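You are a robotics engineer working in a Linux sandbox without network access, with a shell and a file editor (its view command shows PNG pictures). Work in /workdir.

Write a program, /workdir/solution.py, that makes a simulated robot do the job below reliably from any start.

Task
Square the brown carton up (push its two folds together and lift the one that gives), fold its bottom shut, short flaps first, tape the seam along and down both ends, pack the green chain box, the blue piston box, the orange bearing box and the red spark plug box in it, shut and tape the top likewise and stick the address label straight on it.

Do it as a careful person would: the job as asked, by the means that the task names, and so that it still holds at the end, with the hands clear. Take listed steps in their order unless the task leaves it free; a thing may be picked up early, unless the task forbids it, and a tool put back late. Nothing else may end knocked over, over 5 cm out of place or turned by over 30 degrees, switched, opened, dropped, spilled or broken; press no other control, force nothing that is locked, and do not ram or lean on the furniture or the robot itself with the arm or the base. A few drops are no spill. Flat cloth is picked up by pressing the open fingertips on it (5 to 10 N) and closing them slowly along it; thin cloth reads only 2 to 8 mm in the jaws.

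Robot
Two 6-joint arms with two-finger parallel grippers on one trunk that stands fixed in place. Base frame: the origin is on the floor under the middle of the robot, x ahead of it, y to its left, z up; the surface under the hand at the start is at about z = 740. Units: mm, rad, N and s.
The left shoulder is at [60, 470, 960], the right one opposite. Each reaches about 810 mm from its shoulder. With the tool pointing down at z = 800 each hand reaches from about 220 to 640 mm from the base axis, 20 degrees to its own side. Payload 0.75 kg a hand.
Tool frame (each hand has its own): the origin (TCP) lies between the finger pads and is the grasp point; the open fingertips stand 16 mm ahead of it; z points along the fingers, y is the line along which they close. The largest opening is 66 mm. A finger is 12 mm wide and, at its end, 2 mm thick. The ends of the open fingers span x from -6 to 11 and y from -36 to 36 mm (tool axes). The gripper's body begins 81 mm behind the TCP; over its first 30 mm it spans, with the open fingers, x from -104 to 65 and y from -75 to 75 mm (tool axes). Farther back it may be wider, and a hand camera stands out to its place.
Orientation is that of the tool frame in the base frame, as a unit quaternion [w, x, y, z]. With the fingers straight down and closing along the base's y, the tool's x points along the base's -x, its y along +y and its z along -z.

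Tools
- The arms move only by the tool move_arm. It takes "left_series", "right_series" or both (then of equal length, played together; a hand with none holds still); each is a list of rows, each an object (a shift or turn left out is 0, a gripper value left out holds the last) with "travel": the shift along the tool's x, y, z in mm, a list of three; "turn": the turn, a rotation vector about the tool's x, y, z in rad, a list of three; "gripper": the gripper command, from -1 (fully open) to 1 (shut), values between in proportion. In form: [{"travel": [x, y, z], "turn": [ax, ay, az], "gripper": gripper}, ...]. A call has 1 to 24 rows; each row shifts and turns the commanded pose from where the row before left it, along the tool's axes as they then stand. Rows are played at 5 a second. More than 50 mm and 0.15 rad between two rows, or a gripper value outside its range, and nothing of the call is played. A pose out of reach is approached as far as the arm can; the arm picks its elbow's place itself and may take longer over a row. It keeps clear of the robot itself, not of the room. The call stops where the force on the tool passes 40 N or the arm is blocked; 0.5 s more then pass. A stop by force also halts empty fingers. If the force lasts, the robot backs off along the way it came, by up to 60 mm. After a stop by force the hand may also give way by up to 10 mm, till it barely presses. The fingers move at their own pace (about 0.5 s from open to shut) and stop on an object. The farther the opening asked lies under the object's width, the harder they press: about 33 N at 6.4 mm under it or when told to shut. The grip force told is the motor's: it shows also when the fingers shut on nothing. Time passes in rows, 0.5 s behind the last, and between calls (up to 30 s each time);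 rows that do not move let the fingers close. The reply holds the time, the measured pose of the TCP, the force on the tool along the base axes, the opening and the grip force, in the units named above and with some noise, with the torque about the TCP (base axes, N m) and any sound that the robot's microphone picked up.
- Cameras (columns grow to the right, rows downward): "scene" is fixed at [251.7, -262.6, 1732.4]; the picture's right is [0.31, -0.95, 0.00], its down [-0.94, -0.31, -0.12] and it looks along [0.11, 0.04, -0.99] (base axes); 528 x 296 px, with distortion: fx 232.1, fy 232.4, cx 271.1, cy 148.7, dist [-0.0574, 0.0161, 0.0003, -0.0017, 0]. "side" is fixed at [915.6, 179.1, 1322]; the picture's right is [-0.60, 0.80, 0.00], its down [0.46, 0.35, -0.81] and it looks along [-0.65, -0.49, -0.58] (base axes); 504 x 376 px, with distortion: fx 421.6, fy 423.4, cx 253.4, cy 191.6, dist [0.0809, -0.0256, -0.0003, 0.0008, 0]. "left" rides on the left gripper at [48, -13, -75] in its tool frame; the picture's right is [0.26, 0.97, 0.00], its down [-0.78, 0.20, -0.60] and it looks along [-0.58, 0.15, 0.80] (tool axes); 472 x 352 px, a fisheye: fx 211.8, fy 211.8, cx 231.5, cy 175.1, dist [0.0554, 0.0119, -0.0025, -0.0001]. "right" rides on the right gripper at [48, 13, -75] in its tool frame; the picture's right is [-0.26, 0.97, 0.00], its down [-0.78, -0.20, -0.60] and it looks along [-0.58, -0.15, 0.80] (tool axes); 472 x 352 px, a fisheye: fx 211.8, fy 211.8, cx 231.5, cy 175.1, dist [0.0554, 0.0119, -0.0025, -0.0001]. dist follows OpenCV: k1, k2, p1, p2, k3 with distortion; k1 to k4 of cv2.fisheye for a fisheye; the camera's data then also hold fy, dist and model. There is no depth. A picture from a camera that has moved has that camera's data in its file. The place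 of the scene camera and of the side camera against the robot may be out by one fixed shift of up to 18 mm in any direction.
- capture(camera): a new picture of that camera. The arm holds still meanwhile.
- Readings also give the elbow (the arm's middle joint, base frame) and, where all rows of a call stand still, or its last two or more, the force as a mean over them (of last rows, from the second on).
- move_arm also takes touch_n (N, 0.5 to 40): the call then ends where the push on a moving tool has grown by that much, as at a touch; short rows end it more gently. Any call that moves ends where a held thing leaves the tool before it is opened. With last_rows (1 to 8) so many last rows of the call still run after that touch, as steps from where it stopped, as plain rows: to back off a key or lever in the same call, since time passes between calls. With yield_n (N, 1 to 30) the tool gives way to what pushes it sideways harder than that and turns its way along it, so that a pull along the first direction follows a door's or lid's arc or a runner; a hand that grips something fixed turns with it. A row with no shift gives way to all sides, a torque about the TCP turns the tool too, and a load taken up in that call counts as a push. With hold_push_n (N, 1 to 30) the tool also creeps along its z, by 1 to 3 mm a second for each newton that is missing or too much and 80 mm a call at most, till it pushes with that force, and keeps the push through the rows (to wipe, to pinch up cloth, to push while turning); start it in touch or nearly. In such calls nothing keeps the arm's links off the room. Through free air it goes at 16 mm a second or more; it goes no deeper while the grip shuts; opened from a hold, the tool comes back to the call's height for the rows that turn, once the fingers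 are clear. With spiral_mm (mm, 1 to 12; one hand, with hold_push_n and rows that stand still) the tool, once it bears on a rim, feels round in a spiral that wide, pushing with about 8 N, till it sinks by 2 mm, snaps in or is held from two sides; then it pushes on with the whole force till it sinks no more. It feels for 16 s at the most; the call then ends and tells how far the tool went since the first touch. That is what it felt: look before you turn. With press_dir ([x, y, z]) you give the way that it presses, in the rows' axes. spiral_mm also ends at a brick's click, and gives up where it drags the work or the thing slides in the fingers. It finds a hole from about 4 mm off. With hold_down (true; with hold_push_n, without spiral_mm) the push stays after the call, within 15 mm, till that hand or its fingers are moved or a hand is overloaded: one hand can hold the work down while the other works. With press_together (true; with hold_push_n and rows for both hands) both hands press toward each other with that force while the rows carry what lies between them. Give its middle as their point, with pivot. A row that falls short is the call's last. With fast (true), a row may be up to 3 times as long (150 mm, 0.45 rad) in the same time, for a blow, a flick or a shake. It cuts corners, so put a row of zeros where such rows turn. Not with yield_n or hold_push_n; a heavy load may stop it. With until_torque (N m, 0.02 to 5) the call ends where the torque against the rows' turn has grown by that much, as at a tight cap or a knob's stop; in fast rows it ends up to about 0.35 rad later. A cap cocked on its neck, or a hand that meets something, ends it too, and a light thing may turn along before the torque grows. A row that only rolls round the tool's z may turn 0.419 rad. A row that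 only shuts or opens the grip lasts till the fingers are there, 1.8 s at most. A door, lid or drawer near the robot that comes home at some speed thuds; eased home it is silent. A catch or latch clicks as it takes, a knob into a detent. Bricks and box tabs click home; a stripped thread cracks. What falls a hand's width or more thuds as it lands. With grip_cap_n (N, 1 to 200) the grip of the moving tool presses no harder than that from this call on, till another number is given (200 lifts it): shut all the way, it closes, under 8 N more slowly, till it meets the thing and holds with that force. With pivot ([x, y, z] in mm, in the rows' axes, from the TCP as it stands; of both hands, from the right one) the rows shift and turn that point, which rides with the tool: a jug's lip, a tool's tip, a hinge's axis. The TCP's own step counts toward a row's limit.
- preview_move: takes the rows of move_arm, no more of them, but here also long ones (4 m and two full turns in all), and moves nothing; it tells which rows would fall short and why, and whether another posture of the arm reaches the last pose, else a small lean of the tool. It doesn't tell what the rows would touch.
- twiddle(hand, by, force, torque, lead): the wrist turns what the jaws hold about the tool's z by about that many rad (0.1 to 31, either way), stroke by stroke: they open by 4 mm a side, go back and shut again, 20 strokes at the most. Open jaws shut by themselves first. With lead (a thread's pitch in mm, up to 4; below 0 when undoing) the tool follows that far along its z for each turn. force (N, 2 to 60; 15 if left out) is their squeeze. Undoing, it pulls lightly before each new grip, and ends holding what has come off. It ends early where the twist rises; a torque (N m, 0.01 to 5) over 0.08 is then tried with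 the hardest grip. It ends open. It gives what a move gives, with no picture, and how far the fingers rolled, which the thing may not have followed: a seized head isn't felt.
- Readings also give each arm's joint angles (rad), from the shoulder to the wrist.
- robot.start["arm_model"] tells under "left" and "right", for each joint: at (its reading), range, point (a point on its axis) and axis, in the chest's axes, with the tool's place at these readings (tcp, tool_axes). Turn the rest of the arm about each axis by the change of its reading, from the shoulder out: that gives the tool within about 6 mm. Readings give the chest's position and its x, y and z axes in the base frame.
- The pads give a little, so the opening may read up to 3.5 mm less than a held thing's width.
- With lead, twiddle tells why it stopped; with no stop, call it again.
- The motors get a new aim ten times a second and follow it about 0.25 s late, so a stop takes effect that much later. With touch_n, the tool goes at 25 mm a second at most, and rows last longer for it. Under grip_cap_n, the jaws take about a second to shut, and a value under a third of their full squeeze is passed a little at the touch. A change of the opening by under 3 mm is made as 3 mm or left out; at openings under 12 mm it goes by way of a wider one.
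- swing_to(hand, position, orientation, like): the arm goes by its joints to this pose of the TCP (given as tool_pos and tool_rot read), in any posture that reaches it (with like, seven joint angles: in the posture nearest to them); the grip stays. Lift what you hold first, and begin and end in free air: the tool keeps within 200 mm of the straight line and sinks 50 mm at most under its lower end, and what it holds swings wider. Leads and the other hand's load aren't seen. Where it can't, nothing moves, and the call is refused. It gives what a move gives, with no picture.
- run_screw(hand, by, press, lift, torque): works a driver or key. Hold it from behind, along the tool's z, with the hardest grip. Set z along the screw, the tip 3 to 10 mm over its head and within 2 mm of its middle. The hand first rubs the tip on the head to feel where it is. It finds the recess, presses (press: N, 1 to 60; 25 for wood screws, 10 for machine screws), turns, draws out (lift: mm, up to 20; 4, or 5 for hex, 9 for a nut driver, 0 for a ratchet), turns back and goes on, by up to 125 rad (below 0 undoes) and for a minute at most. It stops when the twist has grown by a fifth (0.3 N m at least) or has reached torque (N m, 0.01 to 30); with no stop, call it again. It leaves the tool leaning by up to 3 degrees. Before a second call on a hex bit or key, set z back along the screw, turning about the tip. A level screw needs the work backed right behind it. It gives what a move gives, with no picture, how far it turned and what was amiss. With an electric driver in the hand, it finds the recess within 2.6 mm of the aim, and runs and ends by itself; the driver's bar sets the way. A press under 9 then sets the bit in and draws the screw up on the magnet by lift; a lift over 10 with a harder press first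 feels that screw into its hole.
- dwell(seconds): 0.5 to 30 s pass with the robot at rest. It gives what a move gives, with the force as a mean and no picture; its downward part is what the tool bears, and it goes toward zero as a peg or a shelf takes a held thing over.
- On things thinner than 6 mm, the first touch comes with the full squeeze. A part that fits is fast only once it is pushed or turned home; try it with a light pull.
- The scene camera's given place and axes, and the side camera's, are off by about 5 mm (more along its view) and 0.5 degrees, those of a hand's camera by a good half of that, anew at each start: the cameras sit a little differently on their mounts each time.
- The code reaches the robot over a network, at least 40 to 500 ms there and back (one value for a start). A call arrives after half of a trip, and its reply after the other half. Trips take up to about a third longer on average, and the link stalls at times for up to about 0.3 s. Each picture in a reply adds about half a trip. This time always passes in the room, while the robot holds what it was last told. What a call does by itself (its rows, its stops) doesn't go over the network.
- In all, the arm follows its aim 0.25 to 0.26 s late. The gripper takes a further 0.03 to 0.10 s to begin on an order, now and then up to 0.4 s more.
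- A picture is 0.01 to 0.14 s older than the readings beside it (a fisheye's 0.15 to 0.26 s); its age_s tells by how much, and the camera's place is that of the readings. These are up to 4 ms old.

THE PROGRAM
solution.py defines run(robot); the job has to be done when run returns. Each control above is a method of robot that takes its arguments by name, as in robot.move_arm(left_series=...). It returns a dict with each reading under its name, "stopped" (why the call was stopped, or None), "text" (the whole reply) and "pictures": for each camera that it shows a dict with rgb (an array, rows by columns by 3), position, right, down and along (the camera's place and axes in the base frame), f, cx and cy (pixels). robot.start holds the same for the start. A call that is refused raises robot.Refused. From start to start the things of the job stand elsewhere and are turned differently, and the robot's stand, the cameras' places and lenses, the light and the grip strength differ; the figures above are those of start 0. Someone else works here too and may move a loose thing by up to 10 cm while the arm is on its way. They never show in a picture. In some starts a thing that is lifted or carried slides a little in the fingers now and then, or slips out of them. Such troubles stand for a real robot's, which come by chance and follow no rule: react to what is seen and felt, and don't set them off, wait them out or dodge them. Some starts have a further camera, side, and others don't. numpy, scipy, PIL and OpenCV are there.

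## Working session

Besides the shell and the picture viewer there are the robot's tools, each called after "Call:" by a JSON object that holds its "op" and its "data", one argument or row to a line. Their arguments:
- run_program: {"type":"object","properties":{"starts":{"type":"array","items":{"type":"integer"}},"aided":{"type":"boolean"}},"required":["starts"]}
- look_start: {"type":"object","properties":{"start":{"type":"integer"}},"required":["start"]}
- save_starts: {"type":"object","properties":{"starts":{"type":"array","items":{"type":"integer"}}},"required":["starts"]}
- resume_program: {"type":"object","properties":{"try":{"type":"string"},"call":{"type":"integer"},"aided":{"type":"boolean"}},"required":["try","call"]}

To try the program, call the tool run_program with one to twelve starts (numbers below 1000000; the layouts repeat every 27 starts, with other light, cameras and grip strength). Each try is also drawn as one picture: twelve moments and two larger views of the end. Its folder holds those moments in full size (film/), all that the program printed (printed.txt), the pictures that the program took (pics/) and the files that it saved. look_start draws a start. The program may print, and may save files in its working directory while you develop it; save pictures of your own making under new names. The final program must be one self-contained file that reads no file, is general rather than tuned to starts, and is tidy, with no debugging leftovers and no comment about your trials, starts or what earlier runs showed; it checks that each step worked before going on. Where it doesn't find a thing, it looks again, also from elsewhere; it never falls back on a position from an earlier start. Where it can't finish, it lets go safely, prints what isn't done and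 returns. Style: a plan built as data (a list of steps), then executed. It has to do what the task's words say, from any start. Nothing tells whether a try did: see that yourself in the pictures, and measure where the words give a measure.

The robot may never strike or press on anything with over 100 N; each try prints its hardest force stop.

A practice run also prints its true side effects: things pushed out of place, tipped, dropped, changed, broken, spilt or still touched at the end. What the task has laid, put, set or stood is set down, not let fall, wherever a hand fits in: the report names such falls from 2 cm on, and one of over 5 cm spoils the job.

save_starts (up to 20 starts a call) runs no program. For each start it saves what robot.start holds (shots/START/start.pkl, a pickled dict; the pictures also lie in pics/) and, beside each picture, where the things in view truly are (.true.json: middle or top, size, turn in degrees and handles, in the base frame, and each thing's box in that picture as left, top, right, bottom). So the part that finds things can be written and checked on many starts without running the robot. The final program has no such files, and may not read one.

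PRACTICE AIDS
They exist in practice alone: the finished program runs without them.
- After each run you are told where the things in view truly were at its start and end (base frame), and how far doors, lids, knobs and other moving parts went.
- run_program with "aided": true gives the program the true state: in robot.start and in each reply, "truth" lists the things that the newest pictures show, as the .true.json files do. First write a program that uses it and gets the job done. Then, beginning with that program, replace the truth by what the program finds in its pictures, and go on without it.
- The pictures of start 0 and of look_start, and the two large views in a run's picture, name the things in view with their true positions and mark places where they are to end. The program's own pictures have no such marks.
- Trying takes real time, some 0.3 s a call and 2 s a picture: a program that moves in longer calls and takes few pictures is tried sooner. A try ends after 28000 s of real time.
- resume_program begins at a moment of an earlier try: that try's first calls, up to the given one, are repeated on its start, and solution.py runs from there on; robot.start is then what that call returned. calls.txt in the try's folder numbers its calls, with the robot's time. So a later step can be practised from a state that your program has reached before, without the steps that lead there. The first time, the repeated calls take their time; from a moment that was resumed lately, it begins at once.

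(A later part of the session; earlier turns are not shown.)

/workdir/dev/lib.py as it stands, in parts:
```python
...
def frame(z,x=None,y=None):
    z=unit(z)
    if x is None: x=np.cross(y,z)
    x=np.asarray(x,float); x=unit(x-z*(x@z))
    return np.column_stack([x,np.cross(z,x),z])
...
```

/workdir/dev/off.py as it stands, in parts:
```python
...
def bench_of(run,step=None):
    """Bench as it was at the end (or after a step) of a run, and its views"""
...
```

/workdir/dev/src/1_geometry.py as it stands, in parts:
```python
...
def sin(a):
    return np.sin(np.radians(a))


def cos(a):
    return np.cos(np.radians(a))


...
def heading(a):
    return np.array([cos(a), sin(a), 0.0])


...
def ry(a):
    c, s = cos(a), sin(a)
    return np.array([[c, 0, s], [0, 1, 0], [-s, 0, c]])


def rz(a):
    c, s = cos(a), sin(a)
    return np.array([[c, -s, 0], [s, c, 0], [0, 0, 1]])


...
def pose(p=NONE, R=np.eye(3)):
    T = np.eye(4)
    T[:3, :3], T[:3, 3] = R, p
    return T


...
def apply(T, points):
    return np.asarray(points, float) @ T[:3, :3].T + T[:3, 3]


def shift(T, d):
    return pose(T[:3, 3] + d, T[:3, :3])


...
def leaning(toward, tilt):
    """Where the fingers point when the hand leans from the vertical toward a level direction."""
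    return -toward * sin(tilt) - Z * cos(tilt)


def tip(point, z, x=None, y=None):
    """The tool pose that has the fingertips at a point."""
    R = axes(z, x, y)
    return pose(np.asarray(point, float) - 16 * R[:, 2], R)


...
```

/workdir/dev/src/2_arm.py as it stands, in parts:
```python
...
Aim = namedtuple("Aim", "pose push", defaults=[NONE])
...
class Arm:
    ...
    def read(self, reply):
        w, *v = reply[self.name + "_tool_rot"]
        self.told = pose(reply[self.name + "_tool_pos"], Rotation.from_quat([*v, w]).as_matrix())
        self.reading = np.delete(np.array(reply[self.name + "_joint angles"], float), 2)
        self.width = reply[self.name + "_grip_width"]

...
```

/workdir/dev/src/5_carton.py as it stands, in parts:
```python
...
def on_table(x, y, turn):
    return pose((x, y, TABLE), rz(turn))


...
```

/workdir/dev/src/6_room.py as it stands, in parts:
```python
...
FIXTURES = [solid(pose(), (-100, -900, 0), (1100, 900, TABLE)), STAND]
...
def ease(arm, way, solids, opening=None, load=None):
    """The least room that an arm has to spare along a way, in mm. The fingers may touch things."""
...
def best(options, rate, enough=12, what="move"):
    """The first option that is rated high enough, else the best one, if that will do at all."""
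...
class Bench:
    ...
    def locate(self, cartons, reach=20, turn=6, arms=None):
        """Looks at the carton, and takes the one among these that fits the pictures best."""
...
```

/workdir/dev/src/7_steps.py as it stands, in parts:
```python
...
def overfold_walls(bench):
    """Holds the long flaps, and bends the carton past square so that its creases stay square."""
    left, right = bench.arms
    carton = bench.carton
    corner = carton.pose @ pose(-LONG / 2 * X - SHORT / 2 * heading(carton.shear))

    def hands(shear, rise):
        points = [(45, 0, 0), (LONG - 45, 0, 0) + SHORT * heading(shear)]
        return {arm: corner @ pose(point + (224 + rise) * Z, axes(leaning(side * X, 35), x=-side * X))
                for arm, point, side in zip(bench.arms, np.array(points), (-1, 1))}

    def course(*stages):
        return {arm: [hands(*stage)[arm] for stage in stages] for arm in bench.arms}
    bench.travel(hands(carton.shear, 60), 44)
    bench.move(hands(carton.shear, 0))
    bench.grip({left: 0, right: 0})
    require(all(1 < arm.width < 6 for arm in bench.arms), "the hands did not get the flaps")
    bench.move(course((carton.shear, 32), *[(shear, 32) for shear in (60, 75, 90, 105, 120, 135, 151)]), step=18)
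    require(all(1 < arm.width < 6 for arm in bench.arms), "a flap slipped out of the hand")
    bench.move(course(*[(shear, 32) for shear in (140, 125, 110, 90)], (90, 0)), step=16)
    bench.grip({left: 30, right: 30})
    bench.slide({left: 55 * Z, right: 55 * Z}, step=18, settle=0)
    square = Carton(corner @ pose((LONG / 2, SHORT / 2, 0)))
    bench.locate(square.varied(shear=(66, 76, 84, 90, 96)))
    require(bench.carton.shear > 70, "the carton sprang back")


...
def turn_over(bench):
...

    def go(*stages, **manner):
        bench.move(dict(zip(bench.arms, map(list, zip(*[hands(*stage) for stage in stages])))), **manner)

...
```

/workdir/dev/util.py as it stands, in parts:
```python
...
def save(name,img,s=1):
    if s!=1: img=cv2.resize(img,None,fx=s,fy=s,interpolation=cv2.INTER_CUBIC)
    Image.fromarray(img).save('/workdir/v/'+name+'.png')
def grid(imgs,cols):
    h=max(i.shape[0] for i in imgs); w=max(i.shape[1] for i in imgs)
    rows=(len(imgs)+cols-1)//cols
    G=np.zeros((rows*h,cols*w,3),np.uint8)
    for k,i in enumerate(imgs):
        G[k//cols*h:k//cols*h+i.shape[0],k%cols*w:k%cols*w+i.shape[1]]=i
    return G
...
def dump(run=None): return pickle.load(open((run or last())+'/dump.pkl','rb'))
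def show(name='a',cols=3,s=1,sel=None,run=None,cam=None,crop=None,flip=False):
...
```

```bash
cd /workdir; python - <<'E'
p='dev/src/7_steps.py'; s=open(p).read()
old=s[s.index("    left, right = bench.arms\n    start = shift(bench.carton.pose, 106 * Z)"):s.index("    def go(*stages, **manner):")]
new='''    left, right = bench.arms
    bench.locate([bench.carton], 25, 8)
    start = shift(bench.carton.pose, 106 * Z)
    high, end = shift(bench.station, 185 * Z) @ pose(R=rz(20)), shift(bench.station, 68 * Z)

    def roller(frame, roll, lead, gap=0):
        Q, slope = ry(-roll - lead), 30 * cos(roll)
        return frame @ tip((0, 74 + gap, 0), Q @ (-Y * cos(slope) - Z * sin(slope)), y=Q @ X)

    def room(lead):
        stages = [(start, 0), *[(high, roll) for roll in range(0, 181, 30)], (end, 180)]
        return ease(right, [roller(frame, roll, lead) for frame, roll in stages], FIXTURES, 60)
    lead = best((0, 6, 12, 18, 24), room, what="turn the carton over")

    def hands(frame, roll, force=0, gap=0):
        across, toward = frame[:3, 1], heading(90)
        pivot = tip(apply(frame, (0, -74 - gap, 0)), leaning(toward, 55), x=toward)
        return Aim(pivot, force * across), Aim(roller(frame, roll, lead, gap), -force * across)

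'''
s=s.replace(old,new); open(p,'w').write(s)
E
dev/build; cd dev; cat > t6.py <<'E'
from off import *
b=bench_of('056_start19'); right=b.right; left=b.left
def roller(frame, roll, lead, gap=0):
    Q, slope = ry(-roll - lead), 30 * cos(roll)
    return frame @ tip((0, 74 + gap, 0), Q @ (-Y * cos(slope) - Z * sin(slope)), y=Q @ X)
for x in (385,410,445):
  st=on_table(x, -110 + 0.3 * (x - 385), 150)
  for dy in (-7,0,7):
    start=shift(st,106*Z)@pose(R=rz(dy)); high, end = shift(st, 185 * Z) @ pose(R=rz(20)), shift(st, 68 * Z)
    stages = [(start, 0), *[(high, roll) for roll in range(0, 181, 30)], (end, 180)]
    print(x,dy,[int(ease(right,[roller(f,r,lead) for f,r in stages],FIXTURES,60)) for lead in (-12,-6,0,6,12,18,24)])
E
python t6.py
```

```text
1920 solution.py
385 -7 [-99, -99, -99, 15, 36, 36, 36]
385 0 [-99, -99, 8, 33, 36, 36, 36]
385 7 [-99, 1, 27, 36, 36, 36, 36]
410 -7 [-99, -99, -99, 22, 36, 36, 36]
410 0 [-99, -99, 17, 36, 36, 36, 36]
410 7 [-99, 10, 35, 36, 36, 36, 36]
445 -7 [-99, -99, 6, 34, 36, 36, 36]
445 0 [-99, 2, 30, 36, 36, 36, 36]
445 7 [-99, 25, 35, 36, 36, 36, 36]
```

```bash
cd /workdir; sed -i 's/lead = best((0, 6, 12, 18, 24), room/lead = best((10, 18, 26), room/' dev/src/7_steps.py; dev/build
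```

```text
1920 solution.py
```

Call:
{"op": "resume_program", "data": {
  "try": "056_start19",
  "call": 154,
  "aided": true
}}

```text
start 19: the program ran to its end; ended at 887 s after 179 calls; force stops 0; side effects: carton back top is still touched; tape gun is still touched; picture: runs/057_start19/film.png
truly, at the start (base frame, mm): brown carton middle [405.0, -80.0, 742.0], turned -90.0 degrees; green chain box middle [299.0, 87.0, 751.0], turned -84.0 degrees; brown carton inside top [360.0, -80.0, 813.0], turned -90.0 degrees; blue piston box middle [319.0, 219.0, 761.0], turned 156.0 degrees; orange bearing box middle [482.0, 279.0, 750.0], turned -90.0 degrees; red spark plug box middle [361.0, 304.0, 752.0], turned 171.0 degrees; address label middle [550.0, 220.0, 815.0], turned -90.0 degrees; brown carton left bottom flap middle [323.0, -50.0, 748.0], turned to 0.0 degrees (shut 90.0, open 0.0); brown carton front bottom flap middle [319.0, -80.0, 742.0], turned to 0.0 degrees (shut 90.0, open 0.0); brown carton left wall middle [405.0, -50.0, 748.0], turned to 2.0 degrees (shut 90.0, open 0.0); brown carton back bottom flap middle [319.0, -220.0, 751.0], turned to 0.0 degrees (shut 90.0, open 0.0); brown carton left top flap middle [487.0, -50.0, 748.0], turned to 0.0 degrees (shut 90.0, open 0.0); brown carton back wall middle [405.0, -220.0, 751.0], turned to 178.0 degrees (shut 90.0, open 0.0); brown carton front top flap middle [491.0, -80.0, 742.0], turned to 0.0 degrees (shut 90.0, open 0.0); brown carton back top flap middle [491.0, -220.0, 751.0], turned to 0.0 degrees (shut 90.0, open 0.0); label feeder middle [576.0, 220.0, 777.0], turned -90.0 degrees
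truly, at the end (base frame, mm): brown carton middle [398.0, -168.0, 792.0], turned 148.0 degrees; green chain box middle [434.0, -105.0, 798.0], turned -123.0 degrees; blue piston box middle [445.0, -110.0, 766.0], turned -33.0 degrees; orange bearing box middle [400.0, -82.0, 757.0], turned 149.0 degrees; red spark plug box middle [435.0, -108.0, 821.0], turned 57.0 degrees; address label middle [550.0, 220.0, 815.0], turned -90.0 degrees; red tape gun middle [382.0, -132.0, 993.0], turned -129.0 degrees; brown carton back top flap middle [490.0, -16.0, 853.0], turned to -73.6 degrees (shut 90.0, open 0.0); brown carton right top flap middle [379.0, -71.0, 841.0], turned to 86.2 degrees (shut 90.0, open 0.0); brown carton back wall middle [472.0, -45.0, 792.0], turned to 91.2 degrees (shut 90.0, open 0.0); brown carton right wall middle [349.0, -52.0, 792.0], turned to 88.8 degrees (shut 90.0, open 0.0); brown carton right bottom flap middle [379.0, -71.0, 745.0], turned to 89.7 degrees (shut 90.0, open 0.0); brown carton back bottom flap middle [453.0, -75.0, 742.0], turned to 90.0 degrees (shut 90.0, open 0.0); brown carton front top flap middle [413.0, -144.0, 864.0], turned to 53.7 degrees (shut 90.0, open 0.0); brown carton left top flap middle [491.0, -142.0, 840.0], turned to 89.1 degrees (shut 90.0, open 0.0); brown carton left bottom flap middle [491.0, -142.0, 745.0], turned to 89.7 degrees (shut 90.0, open 0.0)
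truly, parts that move: brown carton left bottom flap turns from 90 (shut) to 0 (open) degrees: 0 at the start, 0 to 90 on the way, 89.7 at the end; brown carton front bottom flap turns from 90 (shut) to 0 (open) degrees: 0 at the start, 0 to 90.1 on the way, 90 at the end; brown carton left wall turns from 90 (shut) to 0 (open) degrees: 2 at the start, 2 to 88.8 on the way, 88.8 at the end; brown carton back bottom flap turns from 90 (shut) to 0 (open) degrees: 0 at the start, 0 to 90.3 on the way, 90 at the end; brown carton left top flap turns from 90 (shut) to 0 (open) degrees: 0 at the start, -1.2 to 160 on the way, 89.1 at the end; brown carton back wall turns from 90 (shut) to 0 (open) degrees: 178 at the start, 91.2 to 178 on the way, 91.2 at the end; brown carton front top flap turns from 90 (shut) to 0 (open) degrees: 0 at the start, -77 to 90.4 on the way, 53.7 at the end; brown carton back top flap turns from 90 (shut) to 0 (open) degrees: 0 at the start, -81.3 to 90.3 on the way, -73.6 at the end
```

```bash
cd /workdir; dev/l 200
```

```text
/workdir/runs/057_start19
resumed /workdir/runs/056_start19/keys.pkl put the tape gun back after the bottom 0.0080
== turn the carton upright (0 min)
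#155 416s L [ 340  -35 1061] e[1 0 3] w66.0 R [ 341 -152 1069] e[ 1 -3 -1] w65.7
   locate [ 398. -118.  740.] y146 shear 90 short 90 long 90 k0.43 0.3s err [ 1. -4.  0.] -1.9
   T#157 pic1 BB:90 BT:2 BW:92 FB:90 LB:90 LT:-1 LW:87 RB:90 RW:87 | carton [357, -174, 861] y-32.0 t90 | inside [396, -113, 906] y-32.0 tNone
#158 423s L [466 -20 866] e[ 2 -1  5] w0.0
#159 429s R [ 292 -141  977] e[0 0 2] w59.7
#160 433s R [ 332 -216  864] e[1 1 3] w59.7
#161 436s L [445 -57 849] e[ 5 -1  3] p[-6 -8  0] w0.0 R [ 357 -178  849] e[0 1 3] p[6 8 0] w59.7
#162 440s L [402 -35 920] e[ 4  2 -5] p[ -2 -10   0] w0.0 R [ 370 -181  927] e[-2  2  2] p[ 2 10  0] w59.7
#163 446s L [401 -36 921] e[ 3  1 -4] p[ -2 -10   0] w0.0 R [ 374 -184  926] e[ 2 -1  1] p[ 2 10  0] w59.7
#164 449s L [400 -35 920] e[ 2  2 -5] p[ -2 -10   0] w0.0 R [ 376 -186  928] e[ 4 -3  3] p[ 2 10  0] w59.7
#165 453s L [430 -45 812] e[7 1 4] p[-5 -9  0] w0.0 R [ 348 -174  809] e[0 1 1] p[5 9 0] w59.7
#166 455s L [444 -12 814] e[ 2 -1 -4] w0.0 R [ 327 -206  819] e[-1  3  1] w59.7
#167 461s L [364 -29 992] e[ 2  0 -4] w65.7 R [ 292 -194  942] e[ 0 -2 -1] w65.7
#168 463s L [364 -29 993] e[ 2  0 -3] w65.7 R [ 318 -186  986] e[ 0 -3  0] w65.7
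   locate [ 386. -103.  740.] y149 shear 94 short 0 long 0 k0.50 1.1s err [ 2. -3.  2.] -0.7
   T#170 pic3 BT:0 BW:92 FB:90 FT:0 LT:-1 LW:87 RB:89 RT:0 RW:87 | carton [352, -164, 792] y150.0 t90 | inside [388, -102, 748] y150.0 tNone
   T#171 pic4 BT:0 BW:92 FB:90 FT:0 LT:-1 LW:87 RB:89 RT:0 RW:87 | carton [352, -164, 792] y150.0 t90 | inside [388, -102, 748] y150.0 tNone
   -> resume at 172
== spread the top long flaps (2 min)
#173 474s L [386 -67 957] e[ 1 -2  4] w0.0 R [ 369 -136  947] e[-3 -1  0] w0.0
#174 478s L [401 -75 950] e[ 2 -2  6] w0.0 R [ 372 -134  945] e[-2 -1  1] w0.0
#175 482s L [444   0 855] e[-1 -4 -2] p[ 1  1 -7] w0.0 R [ 328 -209  857] e[-1  2  0] p[-1 -1 -7] w0.0
#176 485s L [410 -56 938] e[ 1 -1 -6] w0.0 R [ 365 -152  947] e[ 0 -2  3] w0.0
#177 488s L [ 341  -50 1000] e[ 2  0 -2] w66.0 R [ 329 -146 1004] e[ 1 -1  2] w66.0
   locate [ 386. -103.  740.] y149 shear 94 short 0 long -40 k0.58 1.7s err [ 3. -3.  2.] -1.3
   T#179 pic6 BT:-40 BW:92 FB:90 FT:-38 LT:-1 LW:87 RB:89 RT:0 RW:87 | carton [350, -164, 792] y150.0 t90 | inside [386, -102, 748] y150.0 tNone
   T#180 pic7 BT:-40 BW:92 FB:90 FT:-38 LT:-1 LW:87 RB:89 RT:0 RW:87 | carton [350, -164, 792] y150.0 t90 | inside [386, -102, 748] y150.0 tNone
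   -> resume at 181
== push the carton aside (2 min)
#182 499s L [ 320  329 1023] e[ 0 -1 -1] w66.0 R [ 357 -152  915] e[ 0 -1  0] w66.0
#183 502s R [ 351 -159  815] e[-1  1 -3] w66.0
#184 506s R [ 331 -308  818] e[-1  1  0] w66.0
#185 508s R [ 330 -308  912] e[-2  1 -3] w66.0
#186 513s L [ 302 -153  970] e[3 1 2] w66.0 R [ 278 -318  987] e[ 0 -1  1] w66.0
   locate [ 356. -258.  740.] y150 shear 94 short 0 long -40 k0.60 0.2s err [ 3. -5.  2.] -0.4
   T#188 pic9 BB:90 BT:-40 BW:92 FT:-38 LT:-1 LW:87 RB:89 RT:0 RW:87 | carton [321, -317, 792] y150.0 t90 | inside [356, -255, 748] y150.0 tNone
   T#189 pic10 BB:90 BT:-40 BW:92 FT:-38 LT:-1 LW:87 RB:89 RT:0 RW:87 | carton [321, -317, 792] y150.0 t90 | inside [356, -255, 748] y150.0 tNone
   -> resume at 190
== pack the orange bearing box (3 min)
#191 521s L [450 272 843] e[ 2 -3 -2] w66.0
   find orange bearing box True 1.18 [487. 274.] -2 err [ 4.5 -4.5] -1.8
#193 524s L [472 271 790] e[ 1 -4  1] w66.0
#194 526s L [487 269 746] e[ 0 -5 -1] w66.0
#195 528s L [488 271 747] e[ 2 -4  0] w45.3
#196 530s L [479 272 802] e[-2 -3 -4] w45.3
#197 534s L [391 -63 794] e[ 3 -3  3] w45.3
#198 536s L [391 -64 750] e[ 3 -3  4] w45.3
#199 538s L [391 -64 750] e[ 3 -4  4] w66.0
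#200 540s L [377 -41 809] e[ 2 -1 -3] w66.0
#201 544s L [ 320  328 1023] e[ 0 -1 -1] w66.0 R [402 -57 852] e[ 0 -1  2] w66.0
   find orange bearing box True 1.47 [390. -58.] -59 err [-0.5  0.2] -0.8
#203 546s R [403 -49 794] e[2 2 4] w66.0
#204 549s R [402 -50 747] e[1 1 2] w66.0
#205 551s R [401 -50 746] e[1 1 1] w45.3
#206 553s R [399 -52 795] e[ -2  -1 -10] w45.3
#207 557s R [ 330 -241  930] e[ 0  1 -1] w45.3
#208 561s R [ 333 -239  761] e[3 3 5] w45.3
#209 564s R [ 334 -238  762] e[3 4 5] w56.4
#210 567s R [ 330 -243  913] e[ 0 -1 -3] w56.4
   T#211 pic13 BB:90 BT:-40 BW:92 FT:-38 LT:-1 LW:87 RB:89 RT:0 RW:87 | carton [322, -315, 792] y150.0 t90 | inside [358, -253, 748] y150.0 tNone | orange [321, -227, 757] y151.0 t0
   -> resume at 212
== pack the blue piston box (4 min)
#213 574s L [337 245 858] e[ 1 -4  1] w66.0
   find blue piston box True 1.43 [321. 214.] 65 err [ 1.6 -5.1] -0.6
#215 577s L [330 223 801] e[ 3 -5  0] w66.0
#216 579s L [323 210 760] e[ 2 -3  2] w66.0
#217 581s L [324 210 760] e[ 3 -3  1] w53.4
#218 583s L [324 215 816] e[ 1 -4 -1] w53.4
#219 588s L [390 -40 805] e[2 0 1] w53.4
#220 590s L [391 -42 764] e[ 3 -2  4] w53.4
#221 592s L [391 -40 763] e[3 0 3] w66.0
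#222 594s L [377 -21 819] e[ 2 -1 -6] w66.0
#223 599s L [ 321  329 1022] e[ 1 -1 -2] w66.0 R [384 -46 861] e[-2 -1  0] w66.0
   find blue piston box True 1.58 [388. -35.] 123 err [0.  0.1] -0.2
#225 601s R [381 -39 804] e[-2 -1  3] w66.0
#226 604s R [382 -38 756] e[-1  0  0] w66.0
#227 606s R [382 -38 756] e[-1  0  0] w53.4
#228 608s R [380 -40 808] e[-2 -2 -8] w53.4
#229 614s R [ 373 -265  938] e[-1  1 -3] w53.4
#230 615s R [ 372 -267  938] e[-1  0 -3] w53.4
#231 619s R [ 375 -266  768] e[2 2 1] w53.4
#232 621s R [ 375 -266  767] e[2 2 0] w64.5
#233 624s R [ 373 -269  923] e[ 0 -1 -3] w64.5
   T#234 pic16 BT:-40 BW:92 FB:90 FT:-38 LB:89 LT:-1 LW:87 RT:0 RW:87 | carton [322, -315, 792] y150.0 t90 | inside [358, -253, 748] y150.0 tNone | blue [368, -258, 767] y-31.0 t5
   -> resume at 235
== pack the green chain box (6 min)
#236 630s L [299 118 848] e[ 3 -2  2] w66.0
   find green chain box True 1.66 [300.  82.] 95 err [ 0.7 -4.5] -1.0
#238 633s L [301  95 793] e[ 3 -2  4] w66.0
#239 636s L [302  80 749] e[ 2 -2  2] w66.0
#240 638s L [302  79 749] e[ 2 -4  2] w49.5
#241 640s L [299  86 801] e[ 0 -1 -5] w49.5
#242 643s L [390 -40 795] e[2 0 1] w49.5
#243 645s L [391 -41 751] e[ 3 -1  3] w49.5
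#244 646s L [390 -42 751] e[ 2 -2  2] w66.0
#245 648s L [388 -18 811] e[ 1 -2 -3] w66.0
#246 654s L [ 321  330 1023] e[ 1  0 -1] w66.0 R [389 -41 851] e[-2  1  1] w64.5
   find green chain box True 1.60 [388. -36.] 93 err [-2.7 -2.2] -0.6
#248 656s R [391 -35 794] e[2 1 4] w64.5
#249 658s R [390 -36 749] e[2 0 4] w64.5
#250 660s R [390 -36 749] e[2 0 4] w49.5
#251 662s R [387 -40 796] e[-1 -4 -9] w49.5
#252 667s R [ 359 -258  935] e[0 1 1] w49.5
#253 670s R [ 361 -258  807] e[2 1 5] w49.5
#254 672s R [ 360 -258  803] e[2 1 2] w60.3
#255 674s R [ 357 -260  918] e[-2 -1 -1] w60.3
   T#256 pic19 BB:90 BT:-40 BW:92 FB:90 FT:-38 LB:89 LT:-1 LW:87 RT:0 RW:87 | carton [322, -315, 792] y150.0 t90 | green [358, -253, 798] y-121.0 t5
   -> resume at 257
== pack the red spark plug box (7 min)
#258 680s L [330 304 847] e[ 3 -3  2] w66.0
   find red spark plug box True 1.34 [367. 301.] 171 err [ 6.3 -3.4] -0.1
#260 683s L [352 300 791] e[ 0 -2  2] w45.9
#261 685s L [369 293 751] e[ 2 -7  4] w45.6
#262 687s L [372 294 750] e[ 4 -7  3] w23.1
#263 689s L [363 299 804] e[ 1 -2 -2] w23.1
#264 693s L [392 -42 796] e[ 3 -2  1] w23.1
#265 695s L [392 -44 756] e[ 4 -3  6] w23.1
#266 697s L [391 -44 755] e[ 3 -3  5] w46.2
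#267 698s L [390 -19 812] e[ 3 -3 -4] w46.2
#268 703s L [ 321  328 1022] e[ 1 -2 -2] w46.2 R [391 -42 852] e[-1  2  2] w66.0
   find red spark plug box True 1.17 [390. -37.] 92 err [-1.2 -2.1] -0.6
#270 706s R [391 -38 793] e[ 1 -1  3] w45.9
#271 708s R [391 -38 747] e[ 1 -1  2] w45.9
#272 710s R [390 -38 746] e[ 1 -1  1] w23.1
#273 712s R [389 -38 796] e[-1 -1 -9] w23.1
#274 715s R [ 358 -258  931] e[ 0  1 -1] w23.1
#275 718s R [ 360 -258  822] e[2 0 1] w23.1
#276 720s R [ 360 -258  822] e[2 0 1] w34.2
#277 722s R [ 358 -259  914] e[ 1 -1 -3] w34.2
   T#278 pic22 BB:90 BT:-40 BW:92 FB:90 FT:-38 LB:89 LT:-1 LW:87 RT:0 RW:87 | carton [322, -315, 792] y150.0 t90 | red [359, -255, 821] y59.0 t5
   -> resume at 279
== push the carton back (8 min)
#280 730s R [ 382 -213  916] e[-1 -1  1] w66.0
#281 732s R [ 384 -208  916] e[-1  0  1] w66.0
#282 734s R [ 387 -203  819] e[-2 -3  1] w66.0
#283 739s R [416 -64 812] e[ 2 -4 -6] w66.0
#284 741s R [416 -63 908] e[ 2 -3 -7] w66.0
#285 745s L [328 -35 991] e[2 1 1] w66.0 R [ 328 -153 1003] e[ 2 -1  2] w66.0
   locate [ 391. -112.  740.] y149 shear 94 short 0 long -40 k0.58 0.4s err [ 2. -4.  2.] -0.8
   T#287 pic24 BB:90 BT:-40 BW:92 FT:-38 LT:-1 LW:87 RB:89 RT:0 RW:87 | carton [356, -172, 792] y150.0 t90 | inside [392, -110, 748] y150.0 tNone
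   T#288 pic25 BB:90 BT:-40 BW:92 FT:-38 LT:-1 LW:87 RB:89 RT:0 RW:87 | carton [356, -172, 792] y150.0 t90 | inside [392, -110, 748] y150.0 tNone
   -> resume at 289
== fold the top short flaps (9 min)
#290 755s L [285 -46 949] e[ 3 -1  5] w0.0 R [ 503 -176  939] e[-2  1 -1] w0.0
#291 757s L [280 -46 942] e[3 0 2] w0.0 R [ 504 -177  939] e[-1  0 -1] w0.0
#292 763s L [326 -75 798] e[-1 -4 -3] p[-5  2 -3] w0.0 R [ 457 -155  800] e[ 3 -3  0] p[ 5 -2 -3] w0.0
#293 765s L [326 -75 797] e[ 4 -6  1] p[-5  3 -2] w0.0 R [ 458 -155  798] e[-1  0  2] p[ 5 -3 -2] w0.0
#294 768s L [341 -78 937] e[ 4 -1 -6] w0.0 R [ 444 -146  941] e[ 0  0 -2] w0.0
#295 772s L [369 -46 998] e[ 0 -3 -4] w66.0 R [ 317 -171  991] e[ 1 -1  2] w66.0
   locate [ 391. -109.  740.] y150 shear 88 short 90 long -40 k0.56 1.1s err [-3.  1.  2.] -0.2
   T#297 pic27 BB:90 BT:-40 BW:92 FB:90 FT:-38 LT:89 LW:87 RB:89 RT:84 RW:87 | carton [356, -171, 792] y150.0 t90
   T#298 pic28 BB:90 BT:-40 BW:92 FB:90 FT:-38 LT:89 LW:87 RB:89 RT:84 RW:87 | carton [356, -171, 792] y150.0 t90
   -> resume at 299
== fold the top long flaps (10 min)
#300 783s L [400 -26 964] e[ 0 -1  1] w0.0 R [ 312 -218  939] e[-1  0  2] w0.0
#301 789s L [439  -4 939] e[ 2 -3  5] w0.0 R [ 312 -240  922] e[1 0 3] w0.0
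#302 794s L [470  18 922] e[ 0 -4  4] w0.0 R [ 312 -241  921] e[ 0 -1  3] w0.0
#303 800s L [ 401 -100  847] e[-1 -5  0] p[ 0  0 -9] w0.0 R [ 377 -126  848] e[-3 -3  1] p[ 0  0 -9] w0.0
#304 802s L [442 -28 937] e[ 0 -2 -7] w0.0 R [ 340 -190  945] e[0 2 1] w0.0
#305 805s L [347 -56 997] e[ 3  0 -5] w66.0 R [ 333 -153 1002] e[ 0 -2  0] w66.0
   locate [ 388. -116.  740.] y147 shear 90 short 90 long 45 k0.51 1.0s err [-1. -2.  2.] -0.0
   T#307 pic30 BB:90 BT:46 BW:91 FB:90 FT:46 LT:89 LW:88 RB:89 RT:87 RW:88 | carton [350, -174, 792] y147.0 t90
   T#308 pic31 BB:90 BT:46 BW:91 FB:90 FT:46 LT:89 LW:88 RB:89 RT:87 RW:88 | carton [350, -174, 792] y147.0 t90
   -> resume at 309
== take the tape gun for the top (10 min)
#310 814s R [ 388 -478  880] e[-1  5 -3] w66.0
   find tape gun True 1.21 [ 439. -457.] 10 err [-5.  -3.1] -0.3
#312 818s R [ 389 -478  752] e[-1  5 -1] w66.0
#313 820s R [ 389 -478  752] e[-1  5 -1] w21.9
#314 826s R [ 390 -483 1029] e[ 0  1 -4] w21.9
   T#315 pic33 BB:90 BT:46 BW:91 FT:46 LT:89 LW:88 RB:89 RT:87 RW:88 | carton [350, -174, 792] y147.0 t90 | gun [434, -456, 999] y11.0 t53
   -> resume at 316
== tape the top seam (11 min)
#317 834s L [349 -60 973] e[ 2 -1  2] w66.0
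#318 839s L [347 -69 953] e[ 5 -2  6] w66.0
#319 845s L [333 -79 932] e[ 3 -1  2] w66.0
#320 847s L [333 -79 862] e[ 3 -1 -3] p[  0   0 -10] w66.0
#321 849s L [332 -80 849] e[ 3 -2  1] p[  0   0 -18] w48.9
#322 855s R [ 462 -371 1052] e[-4 -2 -3] w21.9
#323 860s R [ 520 -183 1045] e[-2 -4  0] w21.9
#324 865s R [ 548 -191  957] e[ -6   9 -11] p[-7  4  0] w22.8 heard: rip
#325 867s R [ 546 -188 1017] e[ -7  11 -12] p[-7  4  0] w23.1 heard: rip, snap, rip, rip
#326 869s R [ 544 -188 1037] e[ -7  10 -10] p[-4  3  0] w23.1
#327 871s R [ 535 -189 1027] e[  4  -3 -18] p[-3  2 -6] w23.1
#328 876s R [ 392  -94 1044] e[-7  5 -7] p[-3  2 -6] w22.2 heard: snap
#329 878s L [323 -70 874] e[ 6 -1 -1] w50.1
#330 880s L [363  25 893] e[ -3 -16  17] w2.7
#331 885s L [414  36 861] e[0 0 0] w0.0 stopped in row 18 (left hand): the held thing left the tool; the commanded pose is now the measured one
!! TROUBLE Trouble('a move ended early (stopped in row 18 (left hand): the held thing left the tool; the commanded pose is now the measured one)') ['tape_seam:bench.travel({left: aside(-100, 56)}, 0)', 'travel:self.rig.p
   T#332 pic34 BB:90 BT:-73 BW:91 FB:90 FT:53 LT:89 RB:89 RT:86 RW:88 | carton [398, -168, 792] y148.0 t90 | gun [382, -132, 993] y-129.0 t72
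04:35:59
```

```bash
cd /workdir/dev; python - <<'E'
import util,numpy as np,cv2
from PIL import Image
P=util.dump()['pics']; print([(i,p['n'],p['cam']) for i,p in enumerate(P)])
import glob
f=sorted(glob.glob('/workdir/runs/055_start19/film/*')); print(f[-3:])
g=sorted(glob.glob('/workdir/runs/057_start19/film/*')); print(g)
ims=[P[0]['pic']['rgb'],P[1]['pic']['rgb']]
a=np.array(Image.open(f[-1]).convert('RGB')); print(a.shape)
b=np.array(Image.open(g[-1]).convert('RGB'))
util.save('a',util.grid(ims+[P[-1]['pic']['rgb'],P[-2]['pic']['rgb']],2),1.3)
E
```

```text
[(0, 156, 'right'), (1, 157, 'left'), (2, 169, 'right'), (3, 170, 'left'), (4, 171, 'scene'), (5, 178, 'right'), (6, 179, 'left'), (7, 180, 'scene'), (8, 187, 'right'), (9, 188, 'left'), (10, 189, 'scene'), (11, 192, 'left'), (12, 202, 'right'), (13, 211, 'scene'), (14, 214, 'left'), (15, 224, 'right'), (16, 234, 'scene'), (17, 237, 'left'), (18, 247, 'right'), (19, 256, 'scene'), (20, 259, 'left'), (21, 269, 'right'), (22, 278, 'scene'), (23, 286, 'right'), (24, 287, 'left'), (25, 288, 'scene'), (26, 296, 'right'), (27, 297, 'left'), (28, 298, 'scene'), (29, 306, 'right'), (30, 307, 'left'), (31, 308, 'scene'), (32, 311, 'right'), (33, 315, 'scene'), (34, 332, 'scene'), (35, 333, 'side')]
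['/workdir/runs/055_start19/film/09_347s.png', '/workdir/runs/055_start19/film/10_382s.png', '/workdir/runs/055_start19/film/11_384s.png']
['/workdir/runs/057_start19/film/00_382s.png', '/workdir/runs/057_start19/film/01_429s.png', '/workdir/runs/057_start19/film/02_466s.png', '/workdir/runs/057_start19/film/03_515s.png', '/workdir/runs/057_start19/film/04_567s.png', '/workdir/runs/057_start19/film/05_624s.png', '/workdir/runs/057_start19/film/06_658s.png', '/workdir/runs/057_start19/film/07_712s.png', '/workdir/runs/057_start19/film/08_747s.png', '/workdir/runs/057_start19/film/09_808s.png', '/workdir/runs/057_start19/film/10_871s.png', '/workdir/runs/057_start19/film/11_887s.png']
(400, 640, 3)
```

View /workdir/v/a.png

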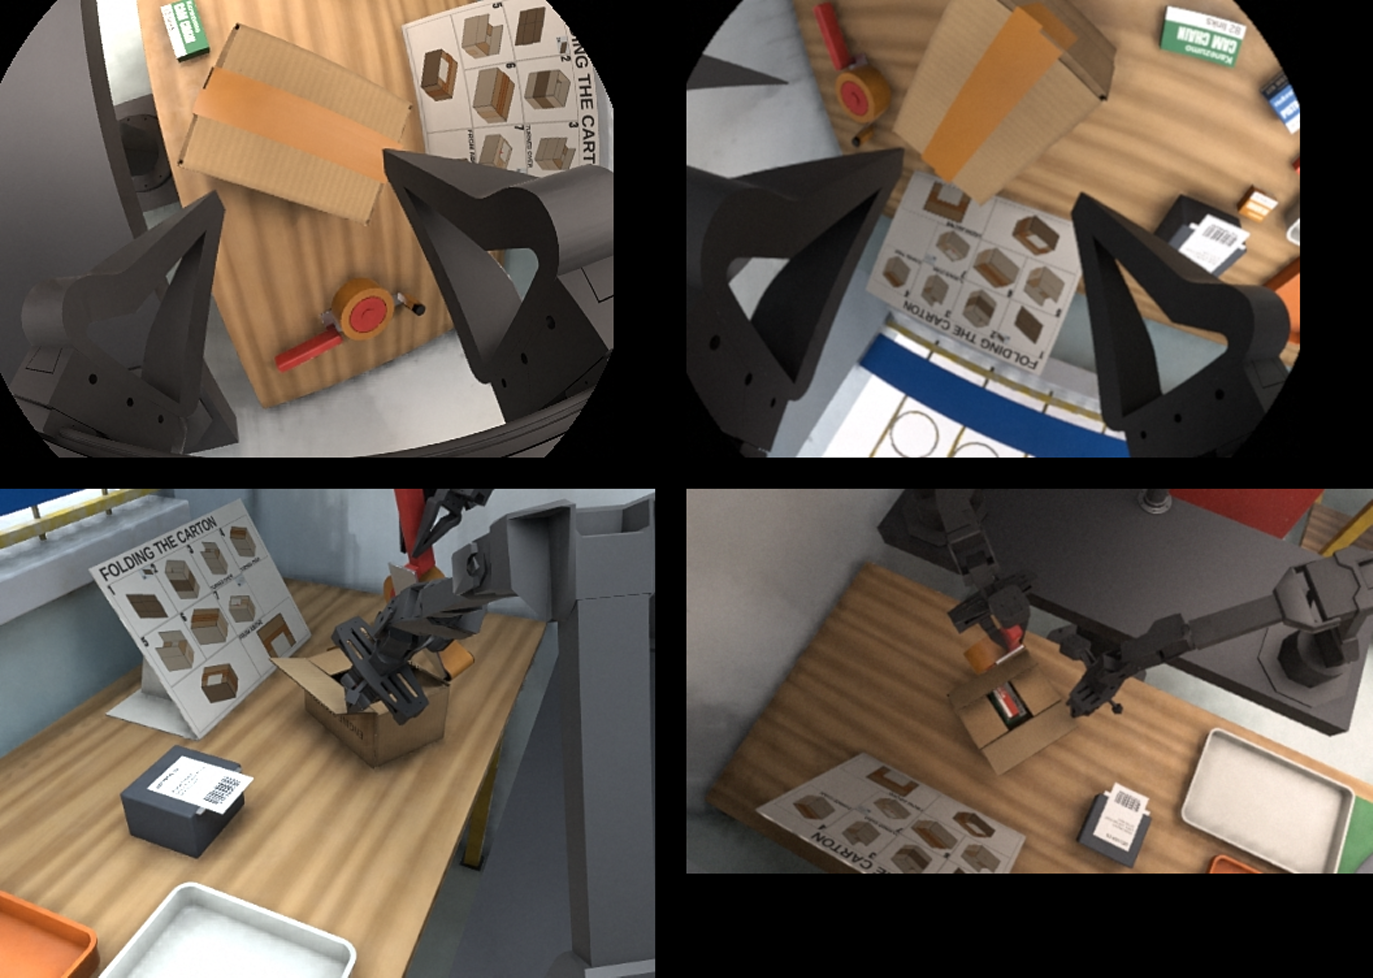

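```bash
cd /workdir/dev; python - <<'E'
import util,numpy as np,cv2
from PIL import Image
L=lambda f:np.array(Image.open('/workdir/runs/'+f).convert('RGB'))
ims=[L('057_start19/film/10_871s.png')[60:300,120:400],L('057_start19/film/11_887s.png')[60:300,120:400],L('055_start19/film/07_310s.png')[60:300,120:400],L('055_start19/film/11_384s.png')[60:300,120:400]]
util.save('a',util.grid(ims,2),2.2)
E
```

```text
(no output)
```

View /workdir/v/a.png

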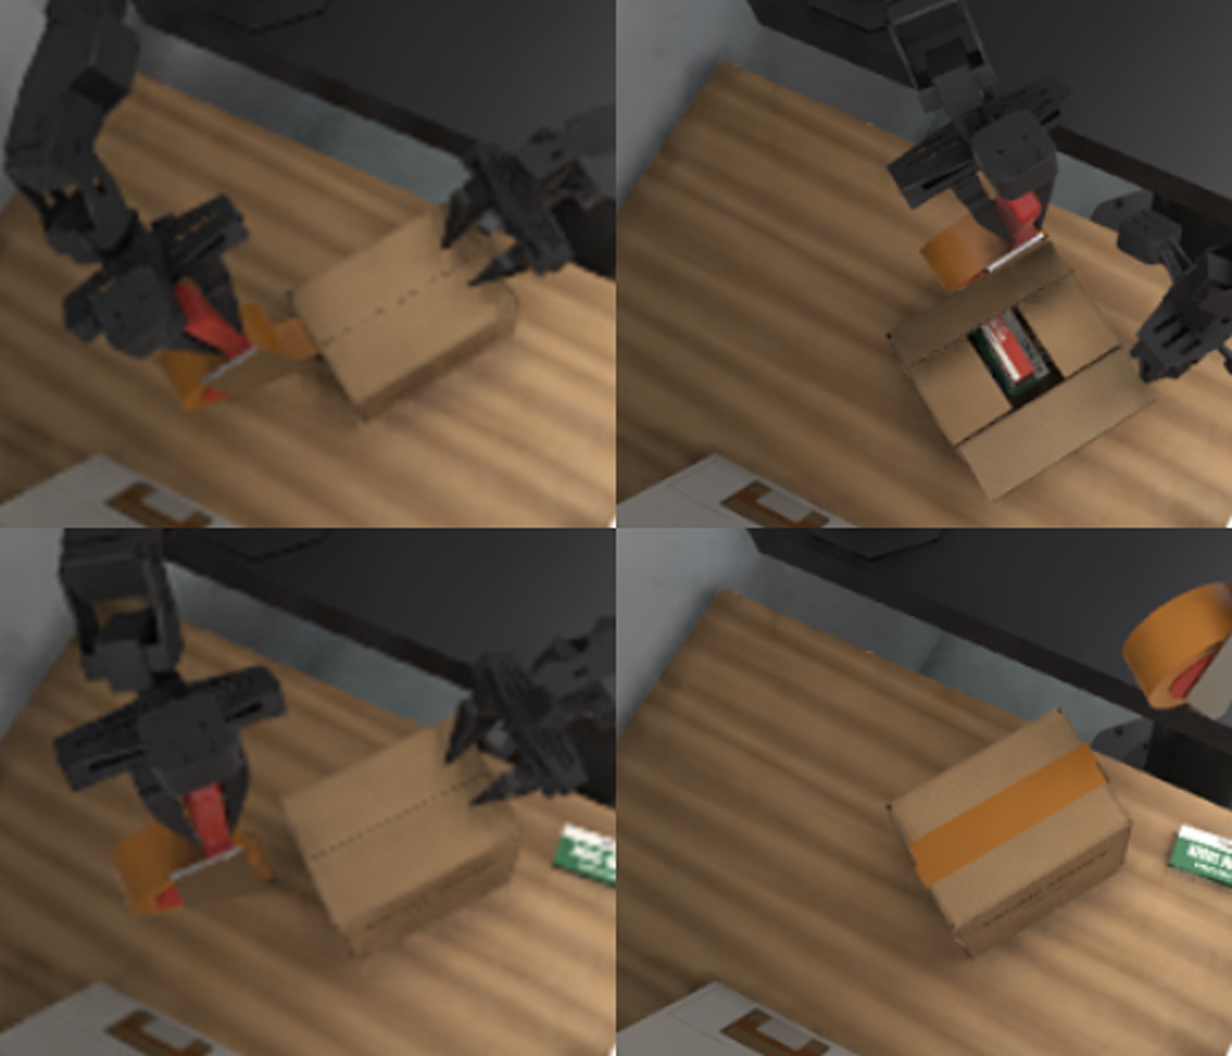

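```bash
cd /workdir/dev; python - <<'E'
import util,numpy as np,cv2
P=util.dump()['pics']
for i in (32,33,34,35): print(P[i]['truth'].get('red tape gun'))
print(P[34]['truth'].keys())
util.show('a',3,1,sel=[2,3,5,8,9,12])
E
```

```text
{'name': 'red tape gun', 'centre': [444.0, -454.0, 769.0], 'size': [307.0, 125.0, 58.0], 'yaw': 10.0, 'tilt': 0, 'foot_top_z': [740.0, 798.0], 'handles': [[355.0, -487.0, 769.0]]}
{'name': 'red tape gun', 'centre': [434.0, -456.0, 999.0], 'size': [307.0, 125.0, 58.0], 'yaw': 11.0, 'tilt': 53, 'foot_top_z': [858.0, 1140.0], 'handles': [[381.0, -483.0, 1073.0]]}
{'name': 'red tape gun', 'centre': [382.0, -132.0, 993.0], 'size': [307.0, 125.0, 58.0], 'yaw': -129.0, 'tilt': 72, 'foot_top_z': [835.0, 1151.0], 'handles': [[386.0, -101.0, 1083.0]]}
{'name': 'red tape gun', 'centre': [382.0, -132.0, 993.0], 'size': [307.0, 125.0, 58.0], 'yaw': -129.0, 'tilt': 72, 'foot_top_z': [835.0, 1151.0], 'handles': [[386.0, -101.0, 1083.0]]}
dict_keys(['brown carton', 'green chain box', 'blue piston box', 'orange bearing box', 'red spark plug box', 'address label', 'red tape gun', 'brown carton back top flap', 'brown carton right top flap', 'brown carton back wall', 'brown carton right wall', 'brown carton right bottom flap', 'brown carton back bottom flap', 'brown carton front top flap', 'brown carton left top flap', 'brown carton front bottom flap'])
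```

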